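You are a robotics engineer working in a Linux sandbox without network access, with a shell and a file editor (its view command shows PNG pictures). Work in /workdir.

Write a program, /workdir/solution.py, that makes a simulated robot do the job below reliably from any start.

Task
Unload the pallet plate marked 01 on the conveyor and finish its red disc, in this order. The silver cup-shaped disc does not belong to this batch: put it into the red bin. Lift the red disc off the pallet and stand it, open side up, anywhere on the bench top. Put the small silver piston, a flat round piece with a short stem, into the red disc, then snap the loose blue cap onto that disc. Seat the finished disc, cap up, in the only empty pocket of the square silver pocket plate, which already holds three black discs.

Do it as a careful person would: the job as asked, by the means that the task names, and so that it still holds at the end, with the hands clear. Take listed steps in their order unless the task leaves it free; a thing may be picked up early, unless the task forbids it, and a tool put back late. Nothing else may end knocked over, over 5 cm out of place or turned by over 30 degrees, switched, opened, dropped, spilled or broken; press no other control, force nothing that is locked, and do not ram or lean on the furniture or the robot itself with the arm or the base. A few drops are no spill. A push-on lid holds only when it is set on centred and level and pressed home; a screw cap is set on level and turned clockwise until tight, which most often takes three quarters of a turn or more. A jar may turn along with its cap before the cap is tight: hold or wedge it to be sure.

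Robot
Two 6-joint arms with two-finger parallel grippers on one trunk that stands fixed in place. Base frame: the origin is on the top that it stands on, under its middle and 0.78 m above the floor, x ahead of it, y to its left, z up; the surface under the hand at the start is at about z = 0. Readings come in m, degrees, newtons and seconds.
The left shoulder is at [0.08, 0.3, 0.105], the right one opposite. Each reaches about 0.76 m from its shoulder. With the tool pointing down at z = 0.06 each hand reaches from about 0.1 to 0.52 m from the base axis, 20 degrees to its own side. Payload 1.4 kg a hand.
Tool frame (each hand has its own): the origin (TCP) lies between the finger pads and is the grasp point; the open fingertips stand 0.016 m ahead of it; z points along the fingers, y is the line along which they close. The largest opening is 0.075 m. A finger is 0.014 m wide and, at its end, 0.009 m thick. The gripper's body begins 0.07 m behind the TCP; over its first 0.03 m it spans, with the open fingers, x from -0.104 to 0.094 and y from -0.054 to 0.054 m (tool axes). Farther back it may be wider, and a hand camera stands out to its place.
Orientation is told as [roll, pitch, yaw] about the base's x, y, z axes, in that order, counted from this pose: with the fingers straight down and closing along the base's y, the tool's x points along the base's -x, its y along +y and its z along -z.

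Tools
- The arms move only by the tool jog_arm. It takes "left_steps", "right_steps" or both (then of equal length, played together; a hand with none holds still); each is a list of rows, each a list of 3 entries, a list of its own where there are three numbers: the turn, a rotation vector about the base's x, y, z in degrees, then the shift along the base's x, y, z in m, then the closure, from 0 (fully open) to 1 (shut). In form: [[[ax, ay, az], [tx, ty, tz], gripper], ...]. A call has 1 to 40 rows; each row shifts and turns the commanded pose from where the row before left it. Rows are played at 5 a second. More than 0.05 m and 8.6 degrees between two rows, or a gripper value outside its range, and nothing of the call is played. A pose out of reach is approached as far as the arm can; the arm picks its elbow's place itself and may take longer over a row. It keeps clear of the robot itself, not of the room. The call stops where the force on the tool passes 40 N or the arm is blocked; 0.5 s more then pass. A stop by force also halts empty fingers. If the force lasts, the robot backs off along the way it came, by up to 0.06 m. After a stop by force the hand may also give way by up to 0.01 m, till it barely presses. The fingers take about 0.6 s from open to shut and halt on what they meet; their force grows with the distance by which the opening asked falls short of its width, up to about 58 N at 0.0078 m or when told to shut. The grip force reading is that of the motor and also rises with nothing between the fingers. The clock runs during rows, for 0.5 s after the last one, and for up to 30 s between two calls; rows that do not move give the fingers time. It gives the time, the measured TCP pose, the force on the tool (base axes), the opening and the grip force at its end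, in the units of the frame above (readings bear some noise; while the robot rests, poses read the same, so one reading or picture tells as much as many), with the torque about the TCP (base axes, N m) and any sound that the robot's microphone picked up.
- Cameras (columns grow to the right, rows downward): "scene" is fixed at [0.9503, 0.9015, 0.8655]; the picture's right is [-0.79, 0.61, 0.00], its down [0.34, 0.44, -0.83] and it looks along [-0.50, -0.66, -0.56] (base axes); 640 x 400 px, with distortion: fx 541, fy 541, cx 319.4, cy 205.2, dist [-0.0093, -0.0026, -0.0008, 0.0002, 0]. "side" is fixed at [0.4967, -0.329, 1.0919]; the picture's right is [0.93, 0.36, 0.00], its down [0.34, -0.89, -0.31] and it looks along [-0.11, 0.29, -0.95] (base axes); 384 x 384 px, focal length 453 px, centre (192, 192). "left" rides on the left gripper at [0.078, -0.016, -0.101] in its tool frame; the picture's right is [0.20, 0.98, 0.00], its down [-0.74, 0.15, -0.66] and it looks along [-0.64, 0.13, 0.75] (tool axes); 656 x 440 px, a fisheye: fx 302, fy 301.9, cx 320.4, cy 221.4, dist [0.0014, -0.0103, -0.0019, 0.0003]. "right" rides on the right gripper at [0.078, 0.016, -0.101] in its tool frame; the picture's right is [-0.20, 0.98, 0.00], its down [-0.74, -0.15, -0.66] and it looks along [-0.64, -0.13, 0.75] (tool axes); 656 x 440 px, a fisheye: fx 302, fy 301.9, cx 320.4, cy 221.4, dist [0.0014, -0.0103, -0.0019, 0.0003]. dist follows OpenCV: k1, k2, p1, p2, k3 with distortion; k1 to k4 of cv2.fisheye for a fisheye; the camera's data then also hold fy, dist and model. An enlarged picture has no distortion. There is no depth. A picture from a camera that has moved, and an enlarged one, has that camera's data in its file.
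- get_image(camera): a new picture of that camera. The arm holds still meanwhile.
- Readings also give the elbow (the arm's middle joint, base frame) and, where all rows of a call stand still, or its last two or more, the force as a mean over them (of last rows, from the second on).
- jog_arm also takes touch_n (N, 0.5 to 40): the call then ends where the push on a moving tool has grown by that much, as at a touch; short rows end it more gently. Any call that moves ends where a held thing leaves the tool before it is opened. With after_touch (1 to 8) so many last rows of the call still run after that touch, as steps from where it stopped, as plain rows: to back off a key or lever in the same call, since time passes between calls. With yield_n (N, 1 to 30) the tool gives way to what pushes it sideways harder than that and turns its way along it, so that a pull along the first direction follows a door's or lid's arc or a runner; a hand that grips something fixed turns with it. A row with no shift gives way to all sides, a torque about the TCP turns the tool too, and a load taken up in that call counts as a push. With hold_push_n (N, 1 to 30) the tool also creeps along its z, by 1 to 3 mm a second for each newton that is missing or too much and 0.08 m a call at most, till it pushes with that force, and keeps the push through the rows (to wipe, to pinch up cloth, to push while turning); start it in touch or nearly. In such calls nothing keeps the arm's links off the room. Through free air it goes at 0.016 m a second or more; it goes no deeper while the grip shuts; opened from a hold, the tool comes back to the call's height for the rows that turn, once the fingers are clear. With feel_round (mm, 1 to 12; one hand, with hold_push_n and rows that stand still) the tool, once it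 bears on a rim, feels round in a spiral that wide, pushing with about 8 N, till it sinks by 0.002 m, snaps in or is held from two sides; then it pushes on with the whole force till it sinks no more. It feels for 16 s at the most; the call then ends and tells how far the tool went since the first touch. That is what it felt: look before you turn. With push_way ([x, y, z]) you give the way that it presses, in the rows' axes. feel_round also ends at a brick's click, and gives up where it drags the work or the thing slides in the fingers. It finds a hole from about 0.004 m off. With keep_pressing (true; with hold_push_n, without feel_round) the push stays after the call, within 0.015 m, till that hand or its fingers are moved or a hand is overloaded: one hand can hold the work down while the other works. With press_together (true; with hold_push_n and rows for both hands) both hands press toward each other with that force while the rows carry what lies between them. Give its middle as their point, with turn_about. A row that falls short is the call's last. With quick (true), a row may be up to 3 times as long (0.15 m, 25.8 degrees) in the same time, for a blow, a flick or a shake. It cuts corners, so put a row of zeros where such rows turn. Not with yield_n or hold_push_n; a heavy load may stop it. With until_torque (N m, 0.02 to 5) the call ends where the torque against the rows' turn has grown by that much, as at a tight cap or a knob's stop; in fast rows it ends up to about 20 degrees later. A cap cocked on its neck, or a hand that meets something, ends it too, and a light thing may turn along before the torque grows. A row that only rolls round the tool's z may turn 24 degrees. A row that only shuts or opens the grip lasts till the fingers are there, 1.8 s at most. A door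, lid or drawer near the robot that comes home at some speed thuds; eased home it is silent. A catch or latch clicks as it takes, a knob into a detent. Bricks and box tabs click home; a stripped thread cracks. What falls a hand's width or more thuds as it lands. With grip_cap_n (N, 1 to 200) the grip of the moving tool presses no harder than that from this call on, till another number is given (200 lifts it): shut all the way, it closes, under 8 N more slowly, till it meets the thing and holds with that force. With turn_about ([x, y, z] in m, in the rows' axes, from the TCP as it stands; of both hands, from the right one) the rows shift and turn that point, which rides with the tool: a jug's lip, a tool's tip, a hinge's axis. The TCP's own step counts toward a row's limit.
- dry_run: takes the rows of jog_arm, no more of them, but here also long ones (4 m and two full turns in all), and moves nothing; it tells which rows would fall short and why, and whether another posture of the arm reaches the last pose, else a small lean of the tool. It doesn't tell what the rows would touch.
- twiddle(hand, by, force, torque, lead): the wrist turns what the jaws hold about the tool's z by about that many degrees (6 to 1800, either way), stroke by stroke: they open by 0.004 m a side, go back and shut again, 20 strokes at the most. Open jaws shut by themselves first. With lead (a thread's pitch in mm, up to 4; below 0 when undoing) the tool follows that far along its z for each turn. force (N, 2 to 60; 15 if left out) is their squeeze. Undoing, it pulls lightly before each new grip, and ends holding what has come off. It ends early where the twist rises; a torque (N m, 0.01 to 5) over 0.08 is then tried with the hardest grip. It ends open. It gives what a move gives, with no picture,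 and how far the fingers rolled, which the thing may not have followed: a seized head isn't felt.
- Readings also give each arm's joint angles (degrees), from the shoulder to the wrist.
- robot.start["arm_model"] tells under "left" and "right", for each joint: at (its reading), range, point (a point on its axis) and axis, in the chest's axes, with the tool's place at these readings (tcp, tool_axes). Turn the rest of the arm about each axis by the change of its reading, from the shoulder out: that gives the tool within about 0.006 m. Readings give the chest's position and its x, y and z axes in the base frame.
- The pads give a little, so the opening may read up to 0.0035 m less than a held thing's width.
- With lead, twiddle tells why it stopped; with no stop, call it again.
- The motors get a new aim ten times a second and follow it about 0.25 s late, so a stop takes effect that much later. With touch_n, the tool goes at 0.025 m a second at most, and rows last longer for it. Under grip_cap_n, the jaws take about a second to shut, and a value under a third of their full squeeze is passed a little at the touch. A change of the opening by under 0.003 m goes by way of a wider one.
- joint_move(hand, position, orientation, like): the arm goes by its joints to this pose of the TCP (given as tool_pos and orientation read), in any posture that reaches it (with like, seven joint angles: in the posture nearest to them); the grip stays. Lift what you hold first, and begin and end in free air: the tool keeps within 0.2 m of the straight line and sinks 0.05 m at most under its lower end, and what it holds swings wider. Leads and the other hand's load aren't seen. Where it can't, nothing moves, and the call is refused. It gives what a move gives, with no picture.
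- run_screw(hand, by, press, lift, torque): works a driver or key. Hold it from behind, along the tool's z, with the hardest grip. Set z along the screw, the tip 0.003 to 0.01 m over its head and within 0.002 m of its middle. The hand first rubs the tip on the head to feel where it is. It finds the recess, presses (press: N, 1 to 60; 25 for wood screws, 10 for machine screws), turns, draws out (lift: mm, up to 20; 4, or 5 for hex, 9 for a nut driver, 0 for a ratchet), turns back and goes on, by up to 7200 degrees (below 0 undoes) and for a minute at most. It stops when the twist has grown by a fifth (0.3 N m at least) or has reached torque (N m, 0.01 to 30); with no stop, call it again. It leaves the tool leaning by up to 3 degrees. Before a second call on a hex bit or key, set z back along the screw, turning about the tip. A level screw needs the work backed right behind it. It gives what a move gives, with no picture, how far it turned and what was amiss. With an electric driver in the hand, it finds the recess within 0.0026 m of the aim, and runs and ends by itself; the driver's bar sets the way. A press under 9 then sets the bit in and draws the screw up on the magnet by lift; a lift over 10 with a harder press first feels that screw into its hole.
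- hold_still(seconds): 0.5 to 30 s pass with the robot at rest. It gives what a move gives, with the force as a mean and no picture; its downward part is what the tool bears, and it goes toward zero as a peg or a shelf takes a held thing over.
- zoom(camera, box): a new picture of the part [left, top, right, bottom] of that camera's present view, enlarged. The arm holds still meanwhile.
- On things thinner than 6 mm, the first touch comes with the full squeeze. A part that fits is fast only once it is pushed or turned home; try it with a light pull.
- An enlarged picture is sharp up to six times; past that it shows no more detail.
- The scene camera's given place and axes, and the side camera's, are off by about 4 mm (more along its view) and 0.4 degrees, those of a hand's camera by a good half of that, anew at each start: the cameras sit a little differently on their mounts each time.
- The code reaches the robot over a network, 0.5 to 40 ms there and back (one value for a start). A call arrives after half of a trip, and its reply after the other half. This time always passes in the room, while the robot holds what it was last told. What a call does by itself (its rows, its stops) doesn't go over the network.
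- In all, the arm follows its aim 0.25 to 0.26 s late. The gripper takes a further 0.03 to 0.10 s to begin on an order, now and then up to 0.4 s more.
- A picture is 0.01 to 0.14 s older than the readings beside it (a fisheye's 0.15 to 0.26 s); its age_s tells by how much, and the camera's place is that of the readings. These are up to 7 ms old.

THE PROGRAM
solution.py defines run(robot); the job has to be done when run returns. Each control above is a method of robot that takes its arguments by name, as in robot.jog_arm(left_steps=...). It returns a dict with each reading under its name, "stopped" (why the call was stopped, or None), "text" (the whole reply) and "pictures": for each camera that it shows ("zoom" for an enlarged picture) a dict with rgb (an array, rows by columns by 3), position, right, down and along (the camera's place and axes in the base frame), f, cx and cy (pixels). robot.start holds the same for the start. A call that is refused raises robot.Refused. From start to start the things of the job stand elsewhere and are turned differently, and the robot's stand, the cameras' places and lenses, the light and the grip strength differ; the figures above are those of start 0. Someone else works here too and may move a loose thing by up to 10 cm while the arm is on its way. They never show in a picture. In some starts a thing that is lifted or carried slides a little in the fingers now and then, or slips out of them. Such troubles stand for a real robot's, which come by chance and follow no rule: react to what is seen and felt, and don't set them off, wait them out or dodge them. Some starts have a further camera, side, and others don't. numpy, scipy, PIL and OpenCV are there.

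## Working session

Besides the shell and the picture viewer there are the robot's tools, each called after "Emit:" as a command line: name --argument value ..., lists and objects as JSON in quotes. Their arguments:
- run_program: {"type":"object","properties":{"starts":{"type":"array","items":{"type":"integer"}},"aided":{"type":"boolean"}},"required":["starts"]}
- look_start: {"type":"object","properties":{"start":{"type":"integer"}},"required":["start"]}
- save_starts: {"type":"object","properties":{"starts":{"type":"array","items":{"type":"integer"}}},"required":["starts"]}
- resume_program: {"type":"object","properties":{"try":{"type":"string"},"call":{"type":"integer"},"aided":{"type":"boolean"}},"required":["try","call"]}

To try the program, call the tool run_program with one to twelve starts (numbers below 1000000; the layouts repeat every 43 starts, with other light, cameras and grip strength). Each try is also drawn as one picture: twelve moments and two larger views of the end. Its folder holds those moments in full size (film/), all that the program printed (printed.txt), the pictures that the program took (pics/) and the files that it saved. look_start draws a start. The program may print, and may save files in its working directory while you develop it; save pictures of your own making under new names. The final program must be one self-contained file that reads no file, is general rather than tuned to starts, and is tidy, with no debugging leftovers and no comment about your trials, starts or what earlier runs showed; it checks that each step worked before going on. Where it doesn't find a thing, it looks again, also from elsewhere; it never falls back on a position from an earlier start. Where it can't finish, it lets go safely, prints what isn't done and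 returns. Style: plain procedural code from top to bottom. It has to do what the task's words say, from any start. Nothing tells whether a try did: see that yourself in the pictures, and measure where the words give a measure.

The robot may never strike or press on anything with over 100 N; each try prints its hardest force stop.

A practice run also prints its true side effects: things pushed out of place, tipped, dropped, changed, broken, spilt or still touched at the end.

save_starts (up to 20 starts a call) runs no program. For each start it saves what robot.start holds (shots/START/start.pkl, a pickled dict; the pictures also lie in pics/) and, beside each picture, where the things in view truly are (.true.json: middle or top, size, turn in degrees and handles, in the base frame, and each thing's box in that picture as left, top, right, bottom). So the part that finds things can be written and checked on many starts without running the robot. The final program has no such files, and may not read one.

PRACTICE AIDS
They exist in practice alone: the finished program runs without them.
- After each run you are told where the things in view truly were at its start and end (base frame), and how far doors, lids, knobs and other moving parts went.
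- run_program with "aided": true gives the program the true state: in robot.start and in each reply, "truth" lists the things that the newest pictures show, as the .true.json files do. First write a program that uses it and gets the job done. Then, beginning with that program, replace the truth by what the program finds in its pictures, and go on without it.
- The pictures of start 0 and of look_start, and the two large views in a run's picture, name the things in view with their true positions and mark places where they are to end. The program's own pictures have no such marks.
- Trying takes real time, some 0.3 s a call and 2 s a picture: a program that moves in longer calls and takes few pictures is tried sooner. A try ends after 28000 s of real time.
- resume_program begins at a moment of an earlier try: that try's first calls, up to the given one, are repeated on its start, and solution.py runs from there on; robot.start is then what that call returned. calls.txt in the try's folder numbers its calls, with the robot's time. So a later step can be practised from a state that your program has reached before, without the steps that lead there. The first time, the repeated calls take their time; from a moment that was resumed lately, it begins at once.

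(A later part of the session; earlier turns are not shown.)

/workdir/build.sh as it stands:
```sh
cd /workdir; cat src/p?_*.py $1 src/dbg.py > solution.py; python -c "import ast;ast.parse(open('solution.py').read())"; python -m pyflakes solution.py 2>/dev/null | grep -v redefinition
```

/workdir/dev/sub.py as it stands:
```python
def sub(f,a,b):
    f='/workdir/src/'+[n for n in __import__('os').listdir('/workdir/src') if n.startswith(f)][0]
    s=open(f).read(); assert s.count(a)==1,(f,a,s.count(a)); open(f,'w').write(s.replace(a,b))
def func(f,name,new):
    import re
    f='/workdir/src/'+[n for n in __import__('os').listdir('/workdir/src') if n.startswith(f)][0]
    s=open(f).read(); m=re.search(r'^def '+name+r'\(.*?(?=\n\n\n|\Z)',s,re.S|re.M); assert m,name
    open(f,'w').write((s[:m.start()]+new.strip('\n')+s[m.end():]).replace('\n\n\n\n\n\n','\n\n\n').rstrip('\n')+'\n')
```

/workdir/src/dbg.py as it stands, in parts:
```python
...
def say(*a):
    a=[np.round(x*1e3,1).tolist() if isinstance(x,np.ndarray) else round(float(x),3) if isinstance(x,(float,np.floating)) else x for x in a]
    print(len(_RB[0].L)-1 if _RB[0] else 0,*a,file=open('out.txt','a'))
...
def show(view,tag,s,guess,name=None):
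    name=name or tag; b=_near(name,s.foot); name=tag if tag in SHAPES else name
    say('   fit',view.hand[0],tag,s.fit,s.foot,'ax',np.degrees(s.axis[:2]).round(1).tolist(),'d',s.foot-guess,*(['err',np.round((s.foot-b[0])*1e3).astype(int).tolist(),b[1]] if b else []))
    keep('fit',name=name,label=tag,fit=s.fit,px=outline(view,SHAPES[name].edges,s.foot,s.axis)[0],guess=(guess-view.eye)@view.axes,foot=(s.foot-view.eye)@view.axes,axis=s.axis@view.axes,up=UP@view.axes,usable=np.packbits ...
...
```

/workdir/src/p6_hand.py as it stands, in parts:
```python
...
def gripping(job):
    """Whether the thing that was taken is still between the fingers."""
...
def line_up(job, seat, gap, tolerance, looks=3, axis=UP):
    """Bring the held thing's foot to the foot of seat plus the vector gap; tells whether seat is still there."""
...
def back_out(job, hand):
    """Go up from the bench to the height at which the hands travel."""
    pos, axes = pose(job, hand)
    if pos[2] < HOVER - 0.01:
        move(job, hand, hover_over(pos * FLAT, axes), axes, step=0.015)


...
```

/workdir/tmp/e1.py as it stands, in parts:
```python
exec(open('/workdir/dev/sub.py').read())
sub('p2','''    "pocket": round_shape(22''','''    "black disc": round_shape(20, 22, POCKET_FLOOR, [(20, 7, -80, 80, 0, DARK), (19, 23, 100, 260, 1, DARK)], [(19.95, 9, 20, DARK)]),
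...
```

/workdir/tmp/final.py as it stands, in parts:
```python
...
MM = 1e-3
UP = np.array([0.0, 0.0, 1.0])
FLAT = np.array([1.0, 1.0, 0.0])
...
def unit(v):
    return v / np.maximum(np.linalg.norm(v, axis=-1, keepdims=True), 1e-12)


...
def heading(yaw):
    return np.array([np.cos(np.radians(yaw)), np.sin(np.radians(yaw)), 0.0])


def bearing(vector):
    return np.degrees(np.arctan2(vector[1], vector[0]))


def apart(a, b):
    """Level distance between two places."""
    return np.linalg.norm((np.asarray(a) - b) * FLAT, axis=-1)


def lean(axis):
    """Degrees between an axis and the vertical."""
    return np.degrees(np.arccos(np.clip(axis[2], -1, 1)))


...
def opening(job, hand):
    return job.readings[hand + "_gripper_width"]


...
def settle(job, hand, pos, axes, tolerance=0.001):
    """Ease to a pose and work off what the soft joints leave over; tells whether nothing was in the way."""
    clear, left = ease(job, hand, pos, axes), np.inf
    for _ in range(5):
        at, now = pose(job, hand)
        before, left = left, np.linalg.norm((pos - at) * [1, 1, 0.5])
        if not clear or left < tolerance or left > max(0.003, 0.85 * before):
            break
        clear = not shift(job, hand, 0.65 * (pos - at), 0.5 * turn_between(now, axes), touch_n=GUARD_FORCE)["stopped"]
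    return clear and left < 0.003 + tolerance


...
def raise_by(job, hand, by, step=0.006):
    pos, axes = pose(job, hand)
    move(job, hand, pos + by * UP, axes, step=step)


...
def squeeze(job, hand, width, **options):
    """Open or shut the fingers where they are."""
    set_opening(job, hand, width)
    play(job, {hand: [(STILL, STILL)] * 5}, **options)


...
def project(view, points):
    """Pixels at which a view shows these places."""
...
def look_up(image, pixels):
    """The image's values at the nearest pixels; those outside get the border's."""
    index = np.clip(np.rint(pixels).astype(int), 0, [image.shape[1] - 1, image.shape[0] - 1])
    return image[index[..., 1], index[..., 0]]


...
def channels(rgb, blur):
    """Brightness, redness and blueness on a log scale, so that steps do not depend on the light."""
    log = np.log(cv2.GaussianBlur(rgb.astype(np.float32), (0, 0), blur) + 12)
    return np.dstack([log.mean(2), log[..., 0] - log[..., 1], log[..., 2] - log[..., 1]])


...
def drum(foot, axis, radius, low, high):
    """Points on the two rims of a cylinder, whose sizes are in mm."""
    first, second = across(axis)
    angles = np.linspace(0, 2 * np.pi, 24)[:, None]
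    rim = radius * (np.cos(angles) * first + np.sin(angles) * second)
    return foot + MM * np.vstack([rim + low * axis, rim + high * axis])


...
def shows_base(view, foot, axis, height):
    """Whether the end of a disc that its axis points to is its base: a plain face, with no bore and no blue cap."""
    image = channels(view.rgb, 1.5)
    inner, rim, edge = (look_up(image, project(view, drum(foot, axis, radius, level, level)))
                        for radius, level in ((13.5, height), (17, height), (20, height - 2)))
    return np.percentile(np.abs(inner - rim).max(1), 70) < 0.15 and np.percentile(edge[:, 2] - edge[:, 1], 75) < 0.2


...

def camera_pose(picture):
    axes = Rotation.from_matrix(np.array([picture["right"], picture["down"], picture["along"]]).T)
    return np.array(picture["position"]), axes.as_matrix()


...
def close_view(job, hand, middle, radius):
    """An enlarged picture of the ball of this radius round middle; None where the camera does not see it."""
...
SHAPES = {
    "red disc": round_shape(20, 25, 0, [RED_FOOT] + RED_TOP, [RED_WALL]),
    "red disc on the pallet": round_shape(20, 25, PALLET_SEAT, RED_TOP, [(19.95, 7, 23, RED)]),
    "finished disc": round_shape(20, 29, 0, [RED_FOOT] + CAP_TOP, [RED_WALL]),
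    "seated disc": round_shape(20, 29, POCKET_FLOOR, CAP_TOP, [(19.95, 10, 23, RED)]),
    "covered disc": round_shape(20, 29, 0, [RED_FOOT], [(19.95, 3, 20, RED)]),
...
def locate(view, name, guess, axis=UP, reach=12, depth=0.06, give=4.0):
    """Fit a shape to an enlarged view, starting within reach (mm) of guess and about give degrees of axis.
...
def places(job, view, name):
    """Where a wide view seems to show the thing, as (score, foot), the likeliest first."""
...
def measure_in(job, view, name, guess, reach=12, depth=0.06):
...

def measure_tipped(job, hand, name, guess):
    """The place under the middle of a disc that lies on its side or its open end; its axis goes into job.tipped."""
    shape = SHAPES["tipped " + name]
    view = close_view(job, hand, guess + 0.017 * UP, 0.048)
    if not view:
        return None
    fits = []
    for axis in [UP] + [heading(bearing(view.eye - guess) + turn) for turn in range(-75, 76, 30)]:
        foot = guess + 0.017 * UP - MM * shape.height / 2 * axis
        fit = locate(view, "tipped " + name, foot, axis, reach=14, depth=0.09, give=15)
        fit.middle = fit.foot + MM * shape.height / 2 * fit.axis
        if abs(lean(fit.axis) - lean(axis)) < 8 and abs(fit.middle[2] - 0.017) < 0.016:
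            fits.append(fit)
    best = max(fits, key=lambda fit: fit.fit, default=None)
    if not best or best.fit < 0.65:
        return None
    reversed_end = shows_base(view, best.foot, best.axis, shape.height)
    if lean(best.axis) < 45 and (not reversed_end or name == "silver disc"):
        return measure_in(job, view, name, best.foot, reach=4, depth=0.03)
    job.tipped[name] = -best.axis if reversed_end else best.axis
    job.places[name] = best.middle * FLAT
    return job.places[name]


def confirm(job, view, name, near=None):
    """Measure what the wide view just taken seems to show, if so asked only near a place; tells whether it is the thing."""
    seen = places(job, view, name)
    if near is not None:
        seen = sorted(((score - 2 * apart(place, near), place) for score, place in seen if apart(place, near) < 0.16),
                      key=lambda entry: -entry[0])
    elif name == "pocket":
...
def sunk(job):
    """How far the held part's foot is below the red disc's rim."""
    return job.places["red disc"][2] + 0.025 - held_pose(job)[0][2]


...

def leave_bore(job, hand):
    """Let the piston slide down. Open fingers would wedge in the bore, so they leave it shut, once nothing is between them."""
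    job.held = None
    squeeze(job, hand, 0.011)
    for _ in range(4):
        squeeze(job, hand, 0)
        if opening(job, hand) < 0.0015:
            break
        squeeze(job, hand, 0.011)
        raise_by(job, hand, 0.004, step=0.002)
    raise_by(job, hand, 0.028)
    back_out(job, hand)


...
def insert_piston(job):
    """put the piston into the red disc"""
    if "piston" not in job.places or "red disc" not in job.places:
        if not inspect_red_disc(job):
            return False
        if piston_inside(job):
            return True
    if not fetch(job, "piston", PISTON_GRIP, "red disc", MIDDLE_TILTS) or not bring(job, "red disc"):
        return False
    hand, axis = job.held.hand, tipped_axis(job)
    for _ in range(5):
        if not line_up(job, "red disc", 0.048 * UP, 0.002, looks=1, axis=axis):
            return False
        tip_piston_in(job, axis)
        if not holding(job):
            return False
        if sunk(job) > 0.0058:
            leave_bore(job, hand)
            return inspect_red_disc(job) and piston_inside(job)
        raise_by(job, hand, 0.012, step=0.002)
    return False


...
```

```bash
cd /workdir; cat src/p6_hand.py src/p9_job.py; cat src/dbg.py dev/off.py
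```

```text
# ----------------------------------------------------------------- handling

def gripping(job):
    """Whether the thing that was taken is still between the fingers."""
    if job.held and opening(job, job.held.hand) < 0.003:
        say('LOST', job.held.name, opening(job, job.held.hand))
        job.places.pop(job.held.name, None)
        job.held = None
    return job.held is not None


def spans(job, hand, grip):
    """Whether a hand's fingers stand as far apart as the part is wide."""
    return abs(opening(job, hand) - grip.width + 0.0012) < 0.0035


def holding(job):
    """Whether the thing that was taken is still held squarely, by its full width."""
    return gripping(job) and spans(job, job.held.hand, job.held.grip)


def held_pose(job):
    pos, axes = pose(job, job.held.hand)
    return pos + axes @ job.held.foot, axes @ job.held.axis


def reach_round(job, plan, name, grip):
    """Take the open fingers down round a thing, measuring it again on the way; returns its foot, or None."""
    hand, axes, foot = plan.hand, plan.axes[0], job.places[name]
    top = 0.04 if name in job.tipped else MM * SHAPES[name].height
    if foot[2] > HOVER:
        closer = measure(job, hand, name, foot, reach=6, depth=0.03)
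        foot = foot if closer is None else closer
        return foot if settle(job, hand, tcp_over(foot, axes, grip.tips), axes, 0.002) else None
    if plan.risk > SOME_RISK and name not in job.tipped:
        ease(job, hand, tcp_over(foot, axes, 0.07) - 0.008 * facing(axes), axes)
        measure(job, hand, name, foot)
        foot = job.places[name]
        settle(job, hand, tcp_over(foot, axes, 0.065), axes)
    if not ease(job, hand, tcp_over(foot, axes, top + 0.014), axes):
        return None
    seen = (measure_tipped if name in job.tipped else measure)(job, hand, name, foot)
    foot = job.places[name]
    # A hand that leans far forward has to reach under something, and gains room by a grip short of a disc's middle.
    short = 0.0045 * facing(axes) * (plan.tilt > 40 and grip.feel is None)
    if seen is None and plan.risk < MOST_RISK or not settle(job, hand, tcp_over(foot - short, axes, top + 0.004), axes):
        return None
    if grip.feel is None:
        lower(job, hand, top + 0.004 - grip.tips, force=8, step=0.004, clear=0.012)
        return foot if (pose(job, hand)[0] - tcp_over(foot, axes, grip.tips))[2] < 0.007 else None
    if lower(job, hand, top + 0.011 - grip.feel, clear=top - grip.feel):
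        foot = foot * FLAT + (pose(job, hand)[0] - tcp_over(STILL, axes, grip.feel))[2] * UP
        say('touch at', foot[2] * 1e3)
        if foot[2] > 0.009:
            return None
        settle(job, hand, tcp_over(foot, axes, grip.tips), axes, 0.0006)
    return foot


def shut_on(job, hand, name, foot, grip, tilt):
    """Shut the fingers on a thing that stands at foot; they open again if it is not between them."""
    squeeze(job, hand, 0, grip_cap_n=grip.force)
    pos, axes = pose(job, hand)
    job.held = SimpleNamespace(name=name, hand=hand, grip=grip, tilt=tilt, foot=(foot - pos) @ axes * [1, 0, 1], axis=UP @ axes)
    say('gripped', name, opening(job, hand), job.held.foot)
    if not spans(job, hand, grip):
        job.held = None
        squeeze(job, hand, grip.opening)


def take(job, plan, name, grip):
    """Pick up a thing that was just measured, and hover with it; tells whether it is in the hand."""
    hand, axes = plan.hand, plan.axes[0]
    hover = hover_over(job.places[name], axes)
    set_opening(job, hand, grip.opening)
    if not travel(job, hand, hover, axes):
        shun(job, hand, job.places[name], axes, 3)
        return False
    foot = reach_round(job, plan, name, grip)
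    if foot is None:
        say('BUMP', name)
        shun(job, hand, job.places[name], axes)
    else:
        shut_on(job, hand, name.replace(" on the pallet", ""), foot, grip, plan.tilt)
    raise_by(job, hand, 0.015 if hover[2] > PALLET_SEAT else 0.03)
    if job.held:
        del job.places[name]
    move(job, hand, hover, axes, step=0.015)
    return holding(job)


def measure_held(job, view, least=0.75):
    """Update how the thing sits in the fingers, between which it may have slid or swung, if the view shows it clearly."""
    held, best = job.held, None
    for swing in (0, -9, 9, -18, 18):
        turn = rotation([0, np.radians(swing), 0])
        guess = view.tool_pos + view.tool_axes @ (GRIP_POINT + turn @ (held.foot - GRIP_POINT))
        sighting = locate(view, held.name, guess, view.tool_axes @ turn @ held.axis, reach=6, depth=0.03, give=3)
        if not best or sighting.fit > best.fit + 0.1:
            best = sighting
        if best.fit > 0.8:
            break
    show(view, 'held ' + held.name, best, guess, held.name)
    if best.fit > least:
        held.foot, held.axis = (best.foot - view.tool_pos) @ view.tool_axes, best.axis @ view.tool_axes


def carry_to(job, foot, axis=UP, tolerance=0.001):
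    """Bring the held thing's foot to this place, with its axis as given."""
    axes = pose(job, job.held.hand)[1]
    now = axes @ job.held.axis
    axes = rotation(unit(np.cross(now, axis)) * np.arccos(min(1, now @ axis))) @ axes
    return settle(job, job.held.hand, foot - axes @ job.held.foot, axes, tolerance)


def tipped_axis(job):
    """The held thing's axis when it is tipped to go in, its near edge low."""
    angle = np.radians(job.held.grip.tipping)
    return np.cos(angle) * UP - np.sin(angle) * facing(pose(job, job.held.hand)[1])


def line_up(job, seat, gap, tolerance, looks=3, axis=UP):
    """Bring the held thing's foot to the foot of seat plus the vector gap; tells whether seat is still there."""
    for _ in range(looks):
        if not carry_to(job, job.places[seat] + gap, axis, tolerance) and holding(job):
            say('BUMP', seat)
            shun(job, job.held.hand, job.places[seat], pose(job, job.held.hand)[1])
            return False
        if not holding(job):
            return False
        view = close_view(job, job.held.hand, job.places[seat] + gap / 2 + 0.006 * UP, 0.032 + gap[2] / 2)
        measure_held(job, view, 0.75 if gap[2] > 0.034 else 0.85)
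        if measure_in(job, view, seat, job.places[seat]) is None:
            return False
        foot, now = held_pose(job)
        say('line up', foot - job.places[seat], 'lean', lean(now))
        if apart(foot, job.places[seat] + gap) < tolerance and np.linalg.norm(now - axis) < np.radians(2):
            break
    return True


def bring(job, seat):
    """Carry the held thing to its seat, which may have been moved meanwhile, and hover over it."""
    held = job.held
    for _ in range(4):
        plan = seat in job.places or search(job, [seat])
        plan = plan and choose(job, [held.hand], [(job.places[seat] + held.grip.over * UP, CLEARED[seat] + 0.015)],
                               held.grip, [held.tilt])
        if not plan or not holding(job):
            return False
        before, axes = job.places[seat], tool_axes(bearing(facing(plan.axes[0])), held.tilt)
        if sight(job, held.hand, seat, axes) and apart(job.places[seat], before) < 0.025:
            return holding(job)
    return False


def press(job, hand, force, **options):
    """Push straight down with this force."""
    return play(job, {hand: [(STILL, STILL)] * 10}, hold_push_n=force, push_way=[0, 0, -1], **options)


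def release(job, gap=0.006):
    """Open the fingers by gap a side and draw them straight up, clear of the thing."""
    hand, grip = job.held.hand, job.held.grip
    job.held = None
    squeeze(job, hand, grip.width + 2 * gap)
    raise_by(job, hand, 0.035)


def back_out(job, hand):
    """Go up from the bench to the height at which the hands travel."""
    pos, axes = pose(job, hand)
    if pos[2] < HOVER - 0.01:
        move(job, hand, hover_over(pos * FLAT, axes), axes, step=0.015)


def touch_down(job, partners, level):
    """Lower the held thing onto a free place of the bench, handy for partners; returns the place, or None if it is not down."""
    hand = job.held.hand
    back_out(job, hand)
    for look in (True, False):
        spot, axes = work_spot(job, hand, job.held.tilt, partners)
        say('spot', spot)
        if spot is None or not travel(job, hand, hover_over(spot, axes), axes) or not gripping(job):
            return None
        if look:
            wide_view(job, hand)
    if level:
        measure_held(job, close_view(job, hand, held_pose(job)[0] + 0.01 * UP, 0.04))
    carry_to(job, spot + 0.012 * UP, tolerance=0.003)
    lower(job, hand, 0.026, clear=0.009)
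    say('set down', held_pose(job)[0])
    if held_pose(job)[0][2] < 0.015:
        return spot
    shun(job, hand, spot, axes, 3)
    raise_by(job, hand, 0.02)
    return None


def put_down(job, partners, level=True):
    """Set the held thing on the bench; tells whether it is seen standing there."""
    hand, name = job.held.hand, job.held.name
    for _ in range(3):
        spot = touch_down(job, partners, level) if gripping(job) else None
        if spot is not None:
            release(job, 0.008)
            job.places[name] = spot
            standing = measure(job, hand, name, spot) is not None
            back_out(job, hand)
            return standing
    return False


def onto_bench(job, name, partners):
    """Find a disc and, unless it stands on the bench already, set it there; tells whether it does in the end."""
    plan = find(job, name, DISC_GRIP)
    if plan and job.places[name][2] < OFF_BENCH:
        return True
    return plan and take(job, plan, name, DISC_GRIP) and put_down(job, partners)


def turn_over(job, name):
    """Give a tipped disc a turn that lets it drop onto its base or its side; tells whether there was a way to try."""
    plan = choose_turn(job, name)
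    if plan and sight(job, plan.hand, name, plan.axes[0]) and name in job.tipped:
        plan = choose_turn(job, name)
        say('turn', plan and (plan.hand, plan.tilt, plan.end, bearing(facing(plan.axes[0])), plan.cost))
        if plan and take(job, plan, name, DISC_GRIP):
            held = job.held
            middle = held.foot + 0.018 * held.axis
            held.tilt, held.axis = plan.end, UP @ tool_axes(0, plan.end)
            held.foot = middle - 0.024 * held.axis
            del job.tipped[name]
            put_down(job, ["pocket"], level=False)
    return plan is not None and not job.held


def fetch(job, name, grip, seat, tilts=ALL_TILTS):
    """Pick up a thing so that it can go on to seat, by way of a free place where that is safer; tells whether it is held."""
    for last in (False, True):
        plan = find(job, name, grip, onward=[(job.places[seat] + grip.over * UP, CLEARED[seat] + 0.015)], tilts=tilts)
        if plan and (last or plan.risk < SOME_RISK and plan.cost < MOST_RISK):
            return take(job, plan, name, grip)
        plan = name in job.places and find(job, name, grip)
        if not plan or not take(job, plan, name, grip) or not put_down(job, [seat]):
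            return False
    return False


def new_job(robot):
    start = robot.start
    job = SimpleNamespace(
        robot=robot, readings=dict(start), arms=start["arm_model"], chest=np.array(start["chest position"]),
        offset={}, doubt={}, calibrations=dict.fromkeys(HANDS, 0), closure={},
        mount={}, camera_shift={}, shift_votes={}, lens={}, views=[], close=None,
        places={}, tipped={}, pallet=None, held=None, busy=None, snapped=False, done=[], failures=[], shunned=[])
    for hand in HANDS:
        job.offset[hand], job.doubt[hand], job.closure[hand] = np.zeros(7), np.diag(OFFSET_SPREAD ** 2), 0.0
        pos, axes = read_pose(start, hand)
        eye, eye_axes = camera_pose(start["pictures"][hand])
        job.mount[hand] = (eye - pos) @ axes, axes.T @ eye_axes
        job.camera_shift[hand], job.shift_votes[hand] = STILL, np.zeros(len(CAMERA_SHIFTS))
        job.lens[hand] = make_view(job, hand, start["pictures"][hand])
    return job


def free_hands(job):
    """Set down what is still held, and lift both hands clear."""
    if gripping(job):
        put_down(job, ["red disc"])
    if gripping(job):
        lower(job, job.held.hand, held_pose(job)[0][2] + 0.01, step=0.004)
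        release(job)
    for hand in HANDS:
        back_out(job, hand)


def run(robot):
    job = new_job(robot)
    search(job, ["red disc on the pallet", "bin", "pocket", "cap", "piston"], least=2)
    steps = [discard_silver_disc, stand_red_disc, insert_piston, snap_cap, seat_disc]
    while len(job.done) < len(steps):
        step = next(step for step in steps if step not in job.done)
        say('=====', step.__name__)
        if step(job):
            job.done.append(step)
            continue
        free_hands(job)
        job.failures.append(step)
        if job.failures.count(step) == TRIES:
            break
    for hand in HANDS:
        park(job, hand)
    for step in steps:
        if step not in job.done:
            print("Not done:", step.__doc__)


# ---- dev only
import pickle as _pk, time as _time
class _Log:
    def __init__(s,robot): s.r=robot; s.L=[('start',{},_strip(robot.start))]; s.Refused=robot.Refused; s.start=robot.start; s.truth={}; s.note(robot.start)
    def note(s,r):
        for t in r.get('truth') or []:
            s.truth.setdefault(t['name'],[]).append((len(s.L)-1,t))
    def __getattr__(s,n):
        def f(**k):
            t0=_time.time(); r=getattr(s.r,n)(**k); s.L.append((n,k,dict(_strip(r),real=_time.time()-t0))); s.note(r)
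            ex=[l for l in (r.get('text') or '').split('\n') if l and not l.startswith(('left_','right_','chest','time_s','left joints','right joints'))] if n not in('zoom','get_image') else []
            ex=[l for l in ex if not l.startswith('stops so far')]
            if ex and "every row is in reach" not in ex[0]: say('      #',' | '.join(ex)[:260])
            return r
        return f
def _strip(r):
    r=dict(r)
    if r.get('pictures'): r['pictures']={c:{k:v for k,v in p.items() if k!='rgb'} for c,p in r['pictures'].items()}
    return r
_RB=[None]; _EX=[]
def say(*a):
    a=[np.round(x*1e3,1).tolist() if isinstance(x,np.ndarray) else round(float(x),3) if isinstance(x,(float,np.floating)) else x for x in a]
    print(len(_RB[0].L)-1 if _RB[0] else 0,*a,file=open('out.txt','a'))
def keep(tag,**k): _EX.append((len(_RB[0].L)-1,tag,k))
_run=run
def run(robot):
    rb=_RB[0]=_Log(robot); t=_time.time(); c=_time.process_time()
    try: _run(rb)
    finally:
        say('real',_time.time()-t,'cpu',_time.process_time()-c); _pk.dump((rb.L,_EX),open('log.pkl','wb'))
def _near(name,foot):
    key={'finished':'disc','tipped':'disc','covered':'disc','seated':'disc','red':'disc','silver':'disc','pocket':'silver plate second pocket'}.get(name.split()[0],name); best=None
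    L=_RB[0].truth.get(key,[]); L=[t for c,t in L if c==L[-1][0]]
    for t in L:
        p=np.array(t.get('centre',t.get('top')))*1.0
        if 'foot_top_z' in t: p[2]=t['foot_top_z'][0]
        if best is None or np.linalg.norm(p-foot)<np.linalg.norm(best[0]-foot): best=(p,t.get('tilt'))
    return best
def show(view,tag,s,guess,name=None):
    name=name or tag; b=_near(name,s.foot); name=tag if tag in SHAPES else name
    say('   fit',view.hand[0],tag,s.fit,s.foot,'ax',np.degrees(s.axis[:2]).round(1).tolist(),'d',s.foot-guess,*(['err',np.round((s.foot-b[0])*1e3).astype(int).tolist(),b[1]] if b else []))
    keep('fit',name=name,label=tag,fit=s.fit,px=outline(view,SHAPES[name].edges,s.foot,s.axis)[0],guess=(guess-view.eye)@view.axes,foot=(s.foot-view.eye)@view.axes,axis=s.axis@view.axes,up=UP@view.axes,usable=np.packbits(view.usable))
def tru(*names):
    r=_RB[0].L[-1][2].get('truth') or []
    say('   TRUE',[(t['name'],t['centre'],t['tilt']) for t in r if t['name'] in names and t['centre'][2]<.1 and not(t['name']=='disc' and t['size'][2]<.024)])
import pickle,glob,json,os,time,sys
for _f in sorted(glob.glob('/workdir/src/p*.py')): exec(compile(open(_f).read(),_f,'exec'))
def say(*a): pass
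def keep(*a,**k): pass
def truth(s):
    T={}
    for f in glob.glob(f'/workdir/shots/{s%43}/pics/*.true.json'):
        for t in json.load(open(f))['things']:
            p=np.array(t.get('centre',t.get('top'))); n=t['name']
            if n=='piston': T['piston']=p*FLAT
            if 'second pocket' in n: T['pocket']=p; T['cap']=p*FLAT+[-.097,-.193,0]
            if n=='rejects bin': T['bin']=p*FLAT; T['binyaw']=t['yaw']
            if n=='disc' and p[2]>.1: T.setdefault('d',[]).append(p*FLAT+.149*UP)
    d=sorted(T.pop('d'),key=lambda p:p[1]); T['silver']=d[0]; T['red']=d[-1]
    return T
def load(run):
    """yields (call, job-with-readings, hand, picture)"""
    L=pickle.load(open(run+'/log.pkl','rb')); L,EX=L if isinstance(L,tuple) else (L,[]); files=sorted(glob.glob(run+'/pics/*.png')); st=dict(L[0][2]); st['pictures']=dict(st['pictures'])
    if 'arm_model' not in st: st=pickle.load(open(f"/workdir/shots/{int(run.split('start')[1])%43}/start.pkl",'rb'))
    else:
        for c in HANDS: st['pictures'][c]=dict(st['pictures'][c],rgb=cv2.imread(run+f'/pics/000_{c}.png')[:,:,::-1])
    job=new_job(SimpleNamespace(start=st)); files=[f for f in files if not os.path.basename(f).startswith('000_')]; out=[]; i=0
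    for n,(name,k,r) in enumerate(L):
        if n==0: continue
        job.readings.update({a:b for a,b in r.items() if a.startswith(('left','right'))})
        if name in('get_image','zoom'):
            f=files[i]; i+=1
            if k['camera'] in HANDS:
                pic=dict(list(r['pictures'].values())[0],rgb=cv2.imread(f)[:,:,::-1].copy())
                v=make_view(job,k['camera'],pic); v.call=n; v.file=f; v.truth=r.get('truth'); out.append(v)
    return job,out,L,EX
def wide(v):
    v.slopes=slopes_of(v.rgb,1.1); v.bare=bare_bench(v); return v
def tile(ims,cols,out,sc=1):
    ims=[cv2.resize(i,None,fx=sc,fy=sc,interpolation=cv2.INTER_AREA) if sc!=1 else i for i in ims]
    H=max(i.shape[0] for i in ims);W=max(i.shape[1] for i in ims)
    ims=[cv2.copyMakeBorder(i,0,H-i.shape[0],0,W-i.shape[1],0) for i in ims]
    while len(ims)%cols: ims.append(np.zeros_like(ims[0]))
    cv2.imwrite('/workdir/tmp/'+out,np.vstack([np.hstack(ims[i:i+cols]) for i in range(0,len(ims),cols)]))
def mm(v): return np.round(np.asarray(v)*1e3).astype(int).tolist()
def wide(v):
    v.slopes=slopes_of(v.rgb,1.1); v.bare=bare_bench(v); v.colour=channels(v.rgb,1.0); v.colour-=np.median(v.colour[(v.bare if v.bare.any() else v.usable)>0],0); return v
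def show(*a,**k): pass
def tru(*a): pass
```

```bash
cd /workdir; cat src/p3_spot.py src/p4_plan.py; cat dev/sum.py dev/sub.py dev/final.py
```

```text
# ------------------------------------------- first sightings in a wide view

def ring(radius, count=24):
    return radius * np.array([heading(yaw) for yaw in np.arange(count) * 360 / count])


def on_level(view, wanted, height, reach=0.6):
    """Where every other one of the wanted pixels meets the level at this height."""
    looks = rays(view, 2 * np.argwhere((wanted & (view.usable > 0))[::2, ::2])[:, ::-1])
    drop = view.eye[2] - height
    looks = looks[looks[:, 2] < -abs(drop) / reach]
    return view.eye - looks * drop / looks[:, 2:]


def peaks(feet, scores, least):
    """The best few places that lie apart, each after its score."""
    found, scores = [], scores.copy()
    while len(found) < 3 and len(scores) and scores.max() > least:
        found.append((scores.max(), feet[scores.argmax()]))
        scores[apart(feet, found[-1][1]) < 0.04] = -1
    return found


def coloured_places(view, wanted, shape, height, slack):
    """Feet of the coloured patches whose size puts them near this height, give or take the angle slack."""
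    _, _, stats, middles = cv2.connectedComponentsWithStats((wanted & (view.usable > 0)).astype(np.uint8))
    found = []
    for (_, _, wide, tall, area), middle in zip(stats[1:], middles[1:]):
        look = rays(view, middle)
        if area < 120 or area < 0.45 * wide * tall or look[2] > -0.1:
            continue
        angle = np.arccos(look @ view.axes[:, 2])
        face = np.pi * shape.radius ** 2 * -look[2] + 1.6 * shape.radius * shape.height * np.hypot(*look[:2])
        distance = MM * view.focal[0] * np.sqrt(face / (area * np.sinc(angle / np.pi)))
        foot = view.eye + distance * look - MM * shape.height / 2 * UP
        if abs(foot[2] - height) < 0.02 + slack * distance and distance < 0.65:
            found.append((1 - abs(foot[2] - height) / 0.05, foot))
        elif height == 0 and 0.7 < (view.eye[2] - foot[2]) / view.eye[2] < 1.45 and view.eye[2] < -0.55 * look[2]:
            found.append((0.0, (view.eye - look * (view.eye[2] - MM * shape.height / 2) / look[2]) * FLAT))
    return found


def grey_places(view, radius, height):
    """Feet of small round things without colour that stand mostly clear on the bench."""
    middles = on_level(view, (view.bare == 0) & (np.abs(view.colour[..., 1:]).max(2) < 0.25), MM * height)
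    clear = look_up(view.bare, project(view, middles[:, None] + ring(MM * (1.2 * radius + 9)))).mean(1)
    filled = 1 - look_up(view.bare, project(view, middles[:, None] + ring(MM * 0.6 * radius, 8))).mean(1)
    shades = look_up(view.colour, project(view, middles[:, None] + ring(MM * 0.7 * radius, 8)))
    grey = (np.median(shades[..., 0], 1) > -0.8) & (np.abs(shades[..., 1:]).max((1, 2)) < 0.35)
    likely = (clear > 0.35) & (filled > 0.7) & grey
    rim = round_shape(radius, 0, 0, [(radius, 0, -180, 172, 0, ANY)]).edges[::2]
    scores = scan(view, view.slopes, rim, middles[likely], UP) + 0.3 * clear[likely]
    return peaks(middles[likely] * FLAT, scores, 0.5)


def pocket_places(view):
    """Floors of the round pockets that make a square with three dark discs."""
    dark = (view.colour[..., 0] < -0.9) | (view.colour[..., 2] - view.colour[..., 1] > 0.7)
    dark = cv2.blur(dark.astype(np.float32), (11, 11))
    rims = on_level(view, (dark < 0.3) & (np.abs(view.colour[..., 1]) < 0.25)
                    & (ndimage.minimum_filter(view.bare, 45) == 0), PLATE_TOP)
    beside = look_up(dark, project(view, rims[:, None] + ring(POCKET_PITCH) + 0.012 * UP))
    opposite = look_up(dark, project(view, rims[:, None] + ring(POCKET_PITCH * 2 ** 0.5) + 0.012 * UP))
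    square = np.minimum(opposite, np.minimum(np.roll(beside, 3, 1), np.roll(beside, -3, 1))).max(1)
    likely = (square > 0.4) & (beside.mean(1) < 0.45) & (apart(rims, STILL) < WORK_RADIUS)
    floors = rims[likely] * FLAT + POCKET_FLOOR * UP
    return peaks(floors, scan(view, view.slopes, SHAPES["pocket"].edges[::4], floors, UP) + 0.2 * square[likely], 0.5)


def among_black_discs(view, floor):
    """Whether the outlines of three black discs make a square with a pocket, whose distance is known only roughly."""
    floors = view.eye + (floor - view.eye) * np.linspace(0.82, 1.18, 13)[:, None, None]
    beside, opposite = (scan(view, view.slopes, SHAPES["black disc"].edges[::3], (floors + ring(radius, 144)).reshape(-1, 3), UP)
                        for radius in (POCKET_PITCH, POCKET_PITCH * 2 ** 0.5))
    beside, opposite = (ndimage.maximum_filter(scores.reshape(13, 144), 3, mode=("nearest", "wrap"))
                        for scores in (beside, opposite))
    say('   among', (opposite + np.roll(beside, 18, 1) + np.roll(beside, -18, 1)).max() / 3)
    return (opposite + np.roll(beside, 18, 1) + np.roll(beside, -18, 1)).max() / 3 > 0.28


def bin_places(view):
    """Middles of the bin's floor that make its silhouette cover a brick-red patch."""
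    brick = (view.colour[..., 1] > 0.3) & (np.abs(view.colour[..., 2] + 0.14) < 0.17) & (view.usable > 0)
    _, patches, stats, middles = cv2.connectedComponentsWithStats(
        cv2.morphologyEx(brick.astype(np.uint8), cv2.MORPH_CLOSE, np.ones((5, 5))))
    corners = np.array([[x, y, z] for x, z in BIN_PROFILE for y in (-BIN_HALF_WIDTH, 0, BIN_HALF_WIDTH)])
    usable, found = view.usable[::2, ::2] > 0, []
    for label in np.flatnonzero(stats[1:, cv2.CC_STAT_AREA] > 900) + 1:
        look, patch = rays(view, middles[label]), patches[::2, ::2] == label
        if look[2] > -0.3:
            continue

        def misfit(state):
            hull = project(view, state * FLAT + corners @ rotation(UP * state[2] * 10).T) / 2
            cover = np.zeros(patch.shape, np.uint8)
            cv2.fillConvexPoly(cover, cv2.convexHull(np.clip(8 * hull, -9999, 9999).astype(np.int32)), 1, shift=3)
            cover = (cover > 0) & usable
            return -(cover & patch).sum() / (cover | patch).sum()

        start = (view.eye - look * (view.eye[2] - 0.025) / look[2]) * FLAT
        starts = [start + UP * yaw / 10 for yaw in np.arange(6) * np.pi / 3]
        fits = [minimize(misfit, state, method="Nelder-Mead",
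                         options=dict(initial_simplex=state + 0.025 * np.eye(4)[:, 1:], xatol=1e-3, fatol=5e-3))
                for state in starts]
        best = min(fits, key=lambda fit: fit.fun)
        if best.fun < -0.6:
            found.append((-best.fun, best.x * FLAT))
    return found


def silver_places(view, red):
    """Feet of grey cups that stand one seat's pitch from the red disc on its pallet."""
    feet = red + np.vstack([ring(SEAT_PITCH + more, 400) for more in (-0.002, 0, 0.002)])
    return peaks(feet, scan(view, view.slopes, SHAPES["silver disc on the pallet"].edges, feet, UP), 0.1)


def places(job, view, name):
    """Where a wide view seems to show the thing, as (score, foot), the likeliest first."""
    shape, slack = SHAPES.get(name), 0.08 if job.calibrations[view.hand] else 0.2
    if name == "bin":
        found = bin_places(view)
    elif name == "pocket":
        found = pocket_places(view)
    elif name == "piston":
        found = grey_places(view, 14.5, 3)
    elif name == "silver disc":
        found = grey_places(view, 22, 12)
    elif name == "silver disc on the pallet":
        found = silver_places(view, job.places["red disc on the pallet"])
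    elif name == "cap":
        found = coloured_places(view, view.colour[..., 2] - view.colour[..., 1] > 0.3, shape, 0, slack)
    else:
        wanted = (view.colour[..., 1] > 0.5) & (view.colour[..., 2] > 0.03)
        if name in ("covered disc", "finished disc"):
            blue = cv2.dilate((view.colour[..., 2] - view.colour[..., 1] > 0.3).astype(np.uint8), np.ones((3, 3))) > 0
            wanted = ndimage.binary_propagation(wanted, mask=wanted | blue)
        found = coloured_places(view, wanted, shape, shape.level, slack)
    found = [(score, foot) for score, foot in found if name not in ("piston", "cap") or apart(foot, STILL) < WORK_RADIUS]
    return sorted(found, key=lambda entry: -entry[0])


# ---------------------------------------------------------------- planning

def hand_points(width):
    """Points on the outside of a hand that is open this wide, in its tool frame; those of the fingers come first."""
    half = width / MM / 2
    points = [(x, side * (half + y), z) for z, front, thick in FINGER_CUTS for side in (1, -1)
              for x, y in ((7, thick), (7, 0), ((front + 7) / 2, thick), (front, 4))]
    points += [(x, side * (max(wide, half + 31) if wide > 50 else wide), z) for x, z, wide in BODY_CUTS for side in (-1, 0, 1)]
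    return MM * np.array(points)


def room_map(job, cleared=()):
    """For each cell of the bench, its distance from what is not known to be bare; cleared lists (place, radius) to leave out."""
    bare = np.zeros(CELLS.shape[:2], bool)
    for view in job.views:
        pixels, slant = project(view, CELLS), apart(CELLS, view.eye) / view.eye[2]
        bare[(look_up(view.usable, pixels) > 0) & (slant < 1)] = False
        bare |= (look_up(view.bare, pixels) > 0) & (slant < 2.2)
    for place, radius in cleared:
        bare |= apart(CELLS, place) < radius
    return CELL * (ndimage.distance_transform_edt(bare) - ndimage.distance_transform_edt(~bare))


def room_at(room, points):
    return look_up(room, (points - CELLS[0, 0])[..., 1::-1] / CELL)


def box_distance(points, low, high):
    """Least distance of these points from a box; below 0 where one lies in it."""
    beyond = np.maximum(low - points, points - high)
    return (np.linalg.norm(beyond.clip(0), axis=1) + beyond.max(1).clip(None, 0)).min()


def headroom(job, points):
    """Least distance of these points from the conveyor, the pallet, the arms' feet and columns and the mast."""
    distances = [apart(points, STILL).min() - 0.05]
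    for hand in HANDS:
        distances.append(np.maximum(apart(points, arm_base(job, hand)) - 0.04, points[:, 2] - 0.15).min())
        distances.append(box_distance(points - arm_base(job, hand), *ARM_FOOT_BOX))
    if job.pallet:
        distances += [box_distance((points - job.pallet.origin) @ job.pallet.axes, *box) for box in CONVEYOR_BOXES]
    return min(distances)


def tcp_over(foot, axes, tips):
    """The TCP that puts the grip point on the upright through foot, the lowest fingertip corner so high over it."""
    lowest = 0.016 * axes[2, 2] - 0.007 * abs(axes[2, 0])
    return foot - axes @ GRIP_POINT * FLAT + (tips - lowest) * UP


def facing(axes):
    """The level direction in which a hand faces."""
    return unit(np.cross(axes[:, 1], UP))


def tilt_of(axes):
    return np.degrees(np.arcsin(axes[:, 2] @ facing(axes)))


def hover_over(foot, axes):
    """Where a hand waits, and from where its camera sees the place well, before it goes in."""
    if foot[2] > HOVER:
        return tcp_over(foot, axes, 0.045) - 0.06 * facing(axes)
    back = 0.002 * max(0, tilt_of(axes) - 25)
    return tcp_over(foot, axes, 0) * FLAT - back * facing(axes) + HOVER * UP


def risk(job, room, foot, axes, grip):
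    """How near a hand that holds a thing at foot, or its line of sight, comes to anything else: 0 well clear, 1 at a touch."""
    def nearness(distance):
        return max(0, 1 - distance / 0.015) ** 2

    def clearance(points, clutter):
        return np.maximum(room_at(room, points), points[:, 2] - clutter).min()

    outside = hand_points(grip.opening) @ axes.T
    pos, hover = tcp_over(foot, axes, grip.tips), hover_over(foot, axes)
    if foot[2] > HOVER:
        return nearness(headroom(job, hover + outside))
    points = pos + outside
    sight_line = np.linspace(foot, pos + 0.03 * UP + axes @ (job.mount["left"][0] * [1, 0, 1]), 12)[2:8]
    # Only the fingers' flat backs may pass close by the control box and its buttons.
    ahead = foot * FLAT + 0.04 * UP + [0.042 * heading(bearing(facing(axes)) + turn) for turn in range(-75, 76, 30)]
    return (nearness(clearance(points, LOW_CLUTTER)) + 0.1 * nearness(clearance(points, TALL_CLUTTER))
            + nearness(points[8 * len(FINGER_CUTS):, 2].min())
            + nearness(headroom(job, np.vstack([points, points + 0.02 * UP, points + 0.04 * UP, hover + outside, ahead])))
            + min(1, nearness(clearance(sight_line, LOW_CLUTTER / 2))) / 2 + min(2, nearness(headroom(job, sight_line))))


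def reachable(job, hand, foot, axes, grip):
    return all(inverse(job, hand, pos, axes)[1] > 2 for pos in (tcp_over(foot, axes, grip.tips + 0.02), hover_over(foot, axes)))


def stances(job, room, hand, foot, tilt, grip, seating=False):
    """The ways in which a hand can face a place, as (cost, axes); to seat a part, it must also tip it and draw it back."""
    straight, reach, options = bearing(foot - arm_base(job, hand)), apart(foot, arm_base(job, hand)), []
    for twist in range(-105, 106, 15):
        level, tipped = (tool_axes(straight + twist, tilt + more) for more in (0, grip.tipping * seating))
        poses = [(foot - back * facing(level), axes) for back in (0, grip.draw) for axes in (level, tipped)]
        if all(reachable(job, hand, place, axes, grip) for place, axes in (poses if seating else poses[:1])):
            awkward = 0.003 * abs(twist) + max(0.2 * reach, 8 * (0.19 - reach))
            options.append((risk(job, room, foot, tipped, grip) + awkward, tipped))
    return options


def shun(job, hand, foot, axes, cost=1):
    """Note a stance that has failed, so that it and those like it cost more from now on."""
    job.shunned.append((hand, foot, axes, cost))


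def cheapest(job, hand, foot, options):
    """The best of these stances, as (cost, axes), given those that have failed at this place before."""
    failed = [(axes, more) for who, place, axes, more in job.shunned if who == hand and apart(place, foot) < 0.02]
    return min(((cost + sum(more * np.exp(-(np.linalg.norm(axes - other) / 0.4) ** 2) for other, more in failed), axes)
                for cost, axes in options), key=lambda option: option[0])


def within_reach(job, hand, foot, axes, grip):
    """Ask the robot whether the hand gets to a place without meeting a joint's end or the robot itself."""
    make_way(job, hand)
    hover = hover_over(foot, axes), axes
    rows = route_rows(job, hand, *hover, 0.12) + swing_rows(job, hand, tcp_over(foot, axes, grip.tips), axes, 0.12, hover)
    steps = [[np.degrees(turn).tolist(), by.tolist(), 0.0] for turn, by in rows]
    return "fall short" not in job.robot.dry_run(**{hand + "_steps": steps})["text"]


def choose(job, hands, stops, grip, tilts=ALL_TILTS, favourite=None):
    """The safest hand, and its axes at each (foot, radius) of stops, to take a thing at the first and seat it at the next."""
    room, feet = room_map(job, stops), [foot for foot, _ in stops]
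    table = {(hand, tilt): [stances(job, room, hand, foot, tilt, grip, bool(i or job.held)) for i, foot in enumerate(feet)]
             for hand in hands for tilt in tilts}
    for _ in range(25):
        plans = []
        for (hand, tilt), options in table.items():
            if all(options):
                costs, axes = zip(*(cheapest(job, hand, foot, some) for foot, some in zip(feet, options)))
                cost = sum(costs) + 0.006 * abs(tilt - 15)
                plans.append(SimpleNamespace(hand=hand, tilt=tilt, axes=axes, risk=costs[0], cost=cost))
        if not plans:
            return None
        plan = min(plans, key=lambda plan: plan.cost - 0.15 * (plan.hand == favourite))
        blocked = [(foot, axes) for foot, axes in zip(feet, plan.axes) if not within_reach(job, plan.hand, foot, axes, grip)]
        say('plan', plan.hand, plan.tilt, [round(bearing(facing(a)) - bearing(f - arm_base(job, plan.hand))) for a, (f, _) in zip(plan.axes, stops)], plan.cost, plan.risk, 'BLOCKED' if blocked else '')
        if not blocked:
            return plan
        for foot, axes in blocked:
            shun(job, plan.hand, foot, axes, 3)
    return None


def choose_turn(job, name):
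    """How to take a tipped disc so that tilting the hand, from plan.tilt to plan.end, turns it toward upright.

    Where it lies too awkwardly for that, the two are equal, and it is only moved to a better place.
    """
    foot, axis = job.places[name], job.tipped[name]
    lying, room, plans = abs(axis[2]) < 0.5, room_map(job, [(foot, CLEARED[name])]), []
    for hand in HANDS:
        straight = bearing(foot - arm_base(job, hand))
        for yaw in (bearing(axis), bearing(-axis)) if lying else straight + np.arange(-90, 91, 30):
            for tilt in range(-25, 46, 10):
                axes, way = tool_axes(yaw, tilt), np.sign(axis @ heading(yaw) if lying else 10 - tilt)
                end = np.clip(tilt + 90 * way, -25, 45)
                end = end if abs(end - tilt) >= (50 if lying else 70) else tilt
                if reachable(job, hand, foot, axes, DISC_GRIP):
                    awkward = 0.3 * (1 - heading(yaw) @ heading(straight)) + 2 * strain(job, hand, foot)
                    cost = risk(job, room, foot, axes, DISC_GRIP) + awkward
                    plans.append(SimpleNamespace(hand=hand, tilt=tilt, end=end, axes=[axes], risk=cost,
                                                 cost=cost - 0.01 * abs(end - tilt)))
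    return next((plan for plan in sorted(plans, key=lambda plan: plan.cost)[:6]
                 if within_reach(job, plan.hand, foot, plan.axes[0], DISC_GRIP)), None)


def strain(job, hand, place):
    """How far a place is outside the ring in which a hand works well with its fingers nearly upright."""
    distance = apart(place, arm_base(job, hand))
    return np.maximum(distance - 0.4, 0.24 - distance).clip(0)


def work_spot(job, hand, tilt, partners):
    """A free place on the bench from which one hand also gets to each of partners, and how this hand faces it."""
    room = room_map(job)
    spots = CELLS[(np.abs(CELLS[..., 0] - 0.3) < 0.14) & (np.abs(CELLS[..., 1]) < 0.45)][::7]
    costs = 15 * (0.08 - room_at(room, spots)).clip(0) + 0.7 * apart(spots, [0.28, 0, 0])
    for name in partners:
        if name in job.places:
            costs += 4 * np.min([strain(job, who, spots) + strain(job, who, job.places[name]) for who in HANDS], 0)
    for who, place, _, more in job.shunned:
        costs += more * (who == hand) * (apart(spots, place) < 0.04)
    options = []
    for _ in range(16):
        spot, cost = spots[costs.argmin()], costs.min()
        costs[apart(spots, spot) < 0.03] = np.inf
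        if room_at(room, spot) > 0.04:
            options += [(cost + more, spot, axes) for more, axes in stances(job, room, hand, spot, tilt, DISC_GRIP)]
    return next(((spot, axes) for _, spot, axes in sorted(options, key=lambda option: option[0])[:30]
                 if within_reach(job, hand, spot, axes, DISC_GRIP)), (None, None))
import sys,glob,re
for run in sorted(glob.glob('/workdir/runs/'+sys.argv[1]+'*')):
    try: T=open(run+'/out.txt').read().split('\n')
    except Exception: print(run,'no log'); continue
    ev=[]
    for l in T:
        n=l.split(' ')[0]
        if '=====' in l: ev.append(n+':'+l.split()[-1].split('_')[0].upper())
        elif 'LOST' in l: ev.append(n+':LOST-'+l.split()[2])
        elif 'BUMP' in l: ev.append(n+':BUMP-'+l.split()[2])
        elif 'thud' in l: ev.append(n+':thud')
        elif 'gripped' in l and float(l.split('[')[0].split()[-1])<.003: ev.append(n+':missed')
        elif 'piston_in sunk' in l: ev.append(l.split()[1][:3]+'%.0f'%float(l.split()[-1]))
        elif 'cap sunk' in l: ev.append('cap%.1f'%float(l.split()[-2])+l.split()[-1][0])
        elif ' pressed ' in l: ev.append('press'+l.split()[-1][0])
        elif 'centre cap' in l: ev.append('centre')
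        elif 'in pocket' in l: ev.append('pk'+l.split('pocket ')[1].replace(' ',''))
        elif ' turn ' in l and '#' not in l: ev.append(n+':turn')
        elif 'set down' in l: ev.append('down')
        elif 'BLOCKED' in l: ev.append('blk')
        elif '#' in l and 'stopped' in l and 'changed by as much' not in l and 'left the tool' not in l: ev.append(n+':STOP('+l.split('): ')[-1][:30]+')')
        elif '#' in l and 'out of reach' in l: ev.append(n+':reach')
        elif ' plan ' in l and '#' not in l:
            c=float(l.split(']')[-1].split()[0])
            if c>.8: ev.append(n+':risk%.1f'%c)
        elif ' real ' in l: ev.append('| %s calls %.0fs'%(n,float(l.split()[2])))
    print(run.split('/')[-1],' '.join(ev))
def sub(f,a,b):
    f='/workdir/src/'+[n for n in __import__('os').listdir('/workdir/src') if n.startswith(f)][0]
    s=open(f).read(); assert s.count(a)==1,(f,a,s.count(a)); open(f,'w').write(s.replace(a,b))
def func(f,name,new):
    import re
    f='/workdir/src/'+[n for n in __import__('os').listdir('/workdir/src') if n.startswith(f)][0]
    s=open(f).read(); m=re.search(r'^def '+name+r'\(.*?(?=\n\n\n|\Z)',s,re.S|re.M); assert m,name
    open(f,'w').write((s[:m.start()]+new.strip('\n')+s[m.end():]).replace('\n\n\n\n\n\n','\n\n\n').rstrip('\n')+'\n')
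"""Final build: the sources without the development lines."""
import glob,re,ast
text=''.join(open(f).read() for f in sorted(glob.glob('/workdir/src/p?_*.py')))
lines=[l for l in text.split('\n') if not re.match(r'\s*(say|show|keep|tru)\(',l)]
text='\n'.join(lines).rstrip('\n')+'\n'
text=re.sub(r'\n{4,}','\n\n\n',text)
ast.parse(text)
open('/workdir/tmp/final.py','w').write(text)
print(len(text.split('\n')),'lines; longest',max(map(len,text.split('\n'))))
```

```bash
cd /workdir; cat > tmp/e.py <<'EOF'
exec(open('/workdir/dev/sub.py').read())
func('p5','measure_tipped','''
def measure_tipped(job, hand, name, guess):
    """The place under the middle of a disc that lies on its side or its open end; its axis goes into job.tipped."""
    form, middle = "tipped " + name, guess + 0.017 * UP
    half, view = MM * SHAPES[form].height / 2, close_view(job, hand, middle, 0.048)
    if not view:
        return None
    middle = view.eye + (middle - view.eye) * (view.eye[2] - 0.018) / (view.eye[2] - middle[2])
    ways = [UP] + [heading(bearing(view.eye - guess) + turn) for turn in range(-82, 83, 15)]
    fits = [locate(view, form, middle - half * axis, axis, reach=22, depth=0.09, give=15) for axis in ways]
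    fits = sorted(fits, key=lambda one: one.fit)[-3:]
    for _ in range(2):
        fits += [locate(view, form, one.foot, one.axis, reach=4, give=15) for one in fits[-3:]]
    fits = [one for one in fits if min(lean(one.axis), abs(lean(one.axis) - 90)) < 9
            and abs((one.foot + half * one.axis)[2] - 0.017) < 0.016]
    best = max(fits, key=lambda one: one.fit, default=None)
    if not best or best.fit < 0.65:
        return None
    middle = best.foot + half * best.axis
    show(view, form, best, guess, name)
    if name == "silver disc" and not shows_silver(view, middle):
        return None
    reversed_end = shows_base(view, best.foot, best.axis, SHAPES[form].height)
    say('   face', reversed_end, lean(best.axis))
    if lean(best.axis) < 45 and (not reversed_end or name == "silver disc"):
        return measure_in(job, view, name, best.foot, reach=4, depth=0.03)
    job.tipped[name] = -best.axis if reversed_end else best.axis
    job.places[name] = middle * FLAT
    return job.places[name]
''')
sub('p2','''def camera_pose(picture):''','''def shows_silver(view, middle):
    """Whether what lies round this place is bright and without colour."""
    image = channels(view.rgb, 1.5)
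    shades = look_up(image, project(view, drum(middle, unit(view.eye - middle), 11, 0, 0)))
    shade = np.median(shades, 0) - np.median(image[view.usable > 0], 0)
    say('   silver', shade.astype(float).round(2).tolist())
    return shade[0] > -1.0 and np.abs(shade[1:]).max() < 0.25


def camera_pose(picture):''')
sub('p5','''    if name == "silver disc on the pallet":
        return abs(apart(''','''    if name == "silver disc":
        return shows_silver(view, sighting.foot + 0.012 * UP)
    if name == "silver disc on the pallet":
        return abs(apart(''')
func('p7','leave_bore','''
def leave_bore(job, hand):
    """Loosen the grip and tell whether the piston slid down. Open fingers would wedge in the bore, so they leave it shut."""
    squeeze(job, hand, 0.011)
    squeeze(job, hand, 0)
    say('opened', opening(job, hand))
    if gripping(job):
        return False
    raise_by(job, hand, 0.028)
    back_out(job, hand)
    return True
''')
sub('p7','''    for _ in range(5):
        if not line_up(job, "red disc", 0.048''','''    for deep_enough in (0.0058, 0.0045, 0.003, 0.003, 0.003):
        if not line_up(job, "red disc", 0.048''')
sub('p7','''        if sunk(job) > 0.0058:
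            leave_bore(job, hand)
            return''','''        if sunk(job) > deep_enough and leave_bore(job, hand):
            return''')
EOF
python tmp/e.py; sh build.sh; python dev/final.py; python dev/lint.py; grep -n "gripping" src/p6_hand.py | head -3
```

```text
1720 lines; longest 130
unused top: []
job attrs unused []
long lines 0
5:def gripping(job):
21:    return gripping(job) and spans(job, job.held.hand, job.held.grip)
186:        if spot is None or not travel(job, hand, hover_over(spot, axes), axes) or not gripping(job):
```

```bash
cd /workdir; python - <<'EOF'
exec(open('/workdir/dev/sub.py').read())
sub('p2','np.abs(shade[1:]).max() < 0.25','np.abs(shade[1:]).max() < 0.12')
s=open('dev/sum.py').read()
s=s.replace("    for l in T:\n","    for i,l in enumerate(T):\n        if 'LOST' in l and 'opened' in T[i-1]: continue\n        if ' opened ' in l and float(l.split()[-1])>.003: ev.append('REGRIP')\n")
open('dev/sum.py','w').write(s)
EOF
sh build.sh; ls runs | tail -3
```

```text
050_start121
050_start122
050_start123
```

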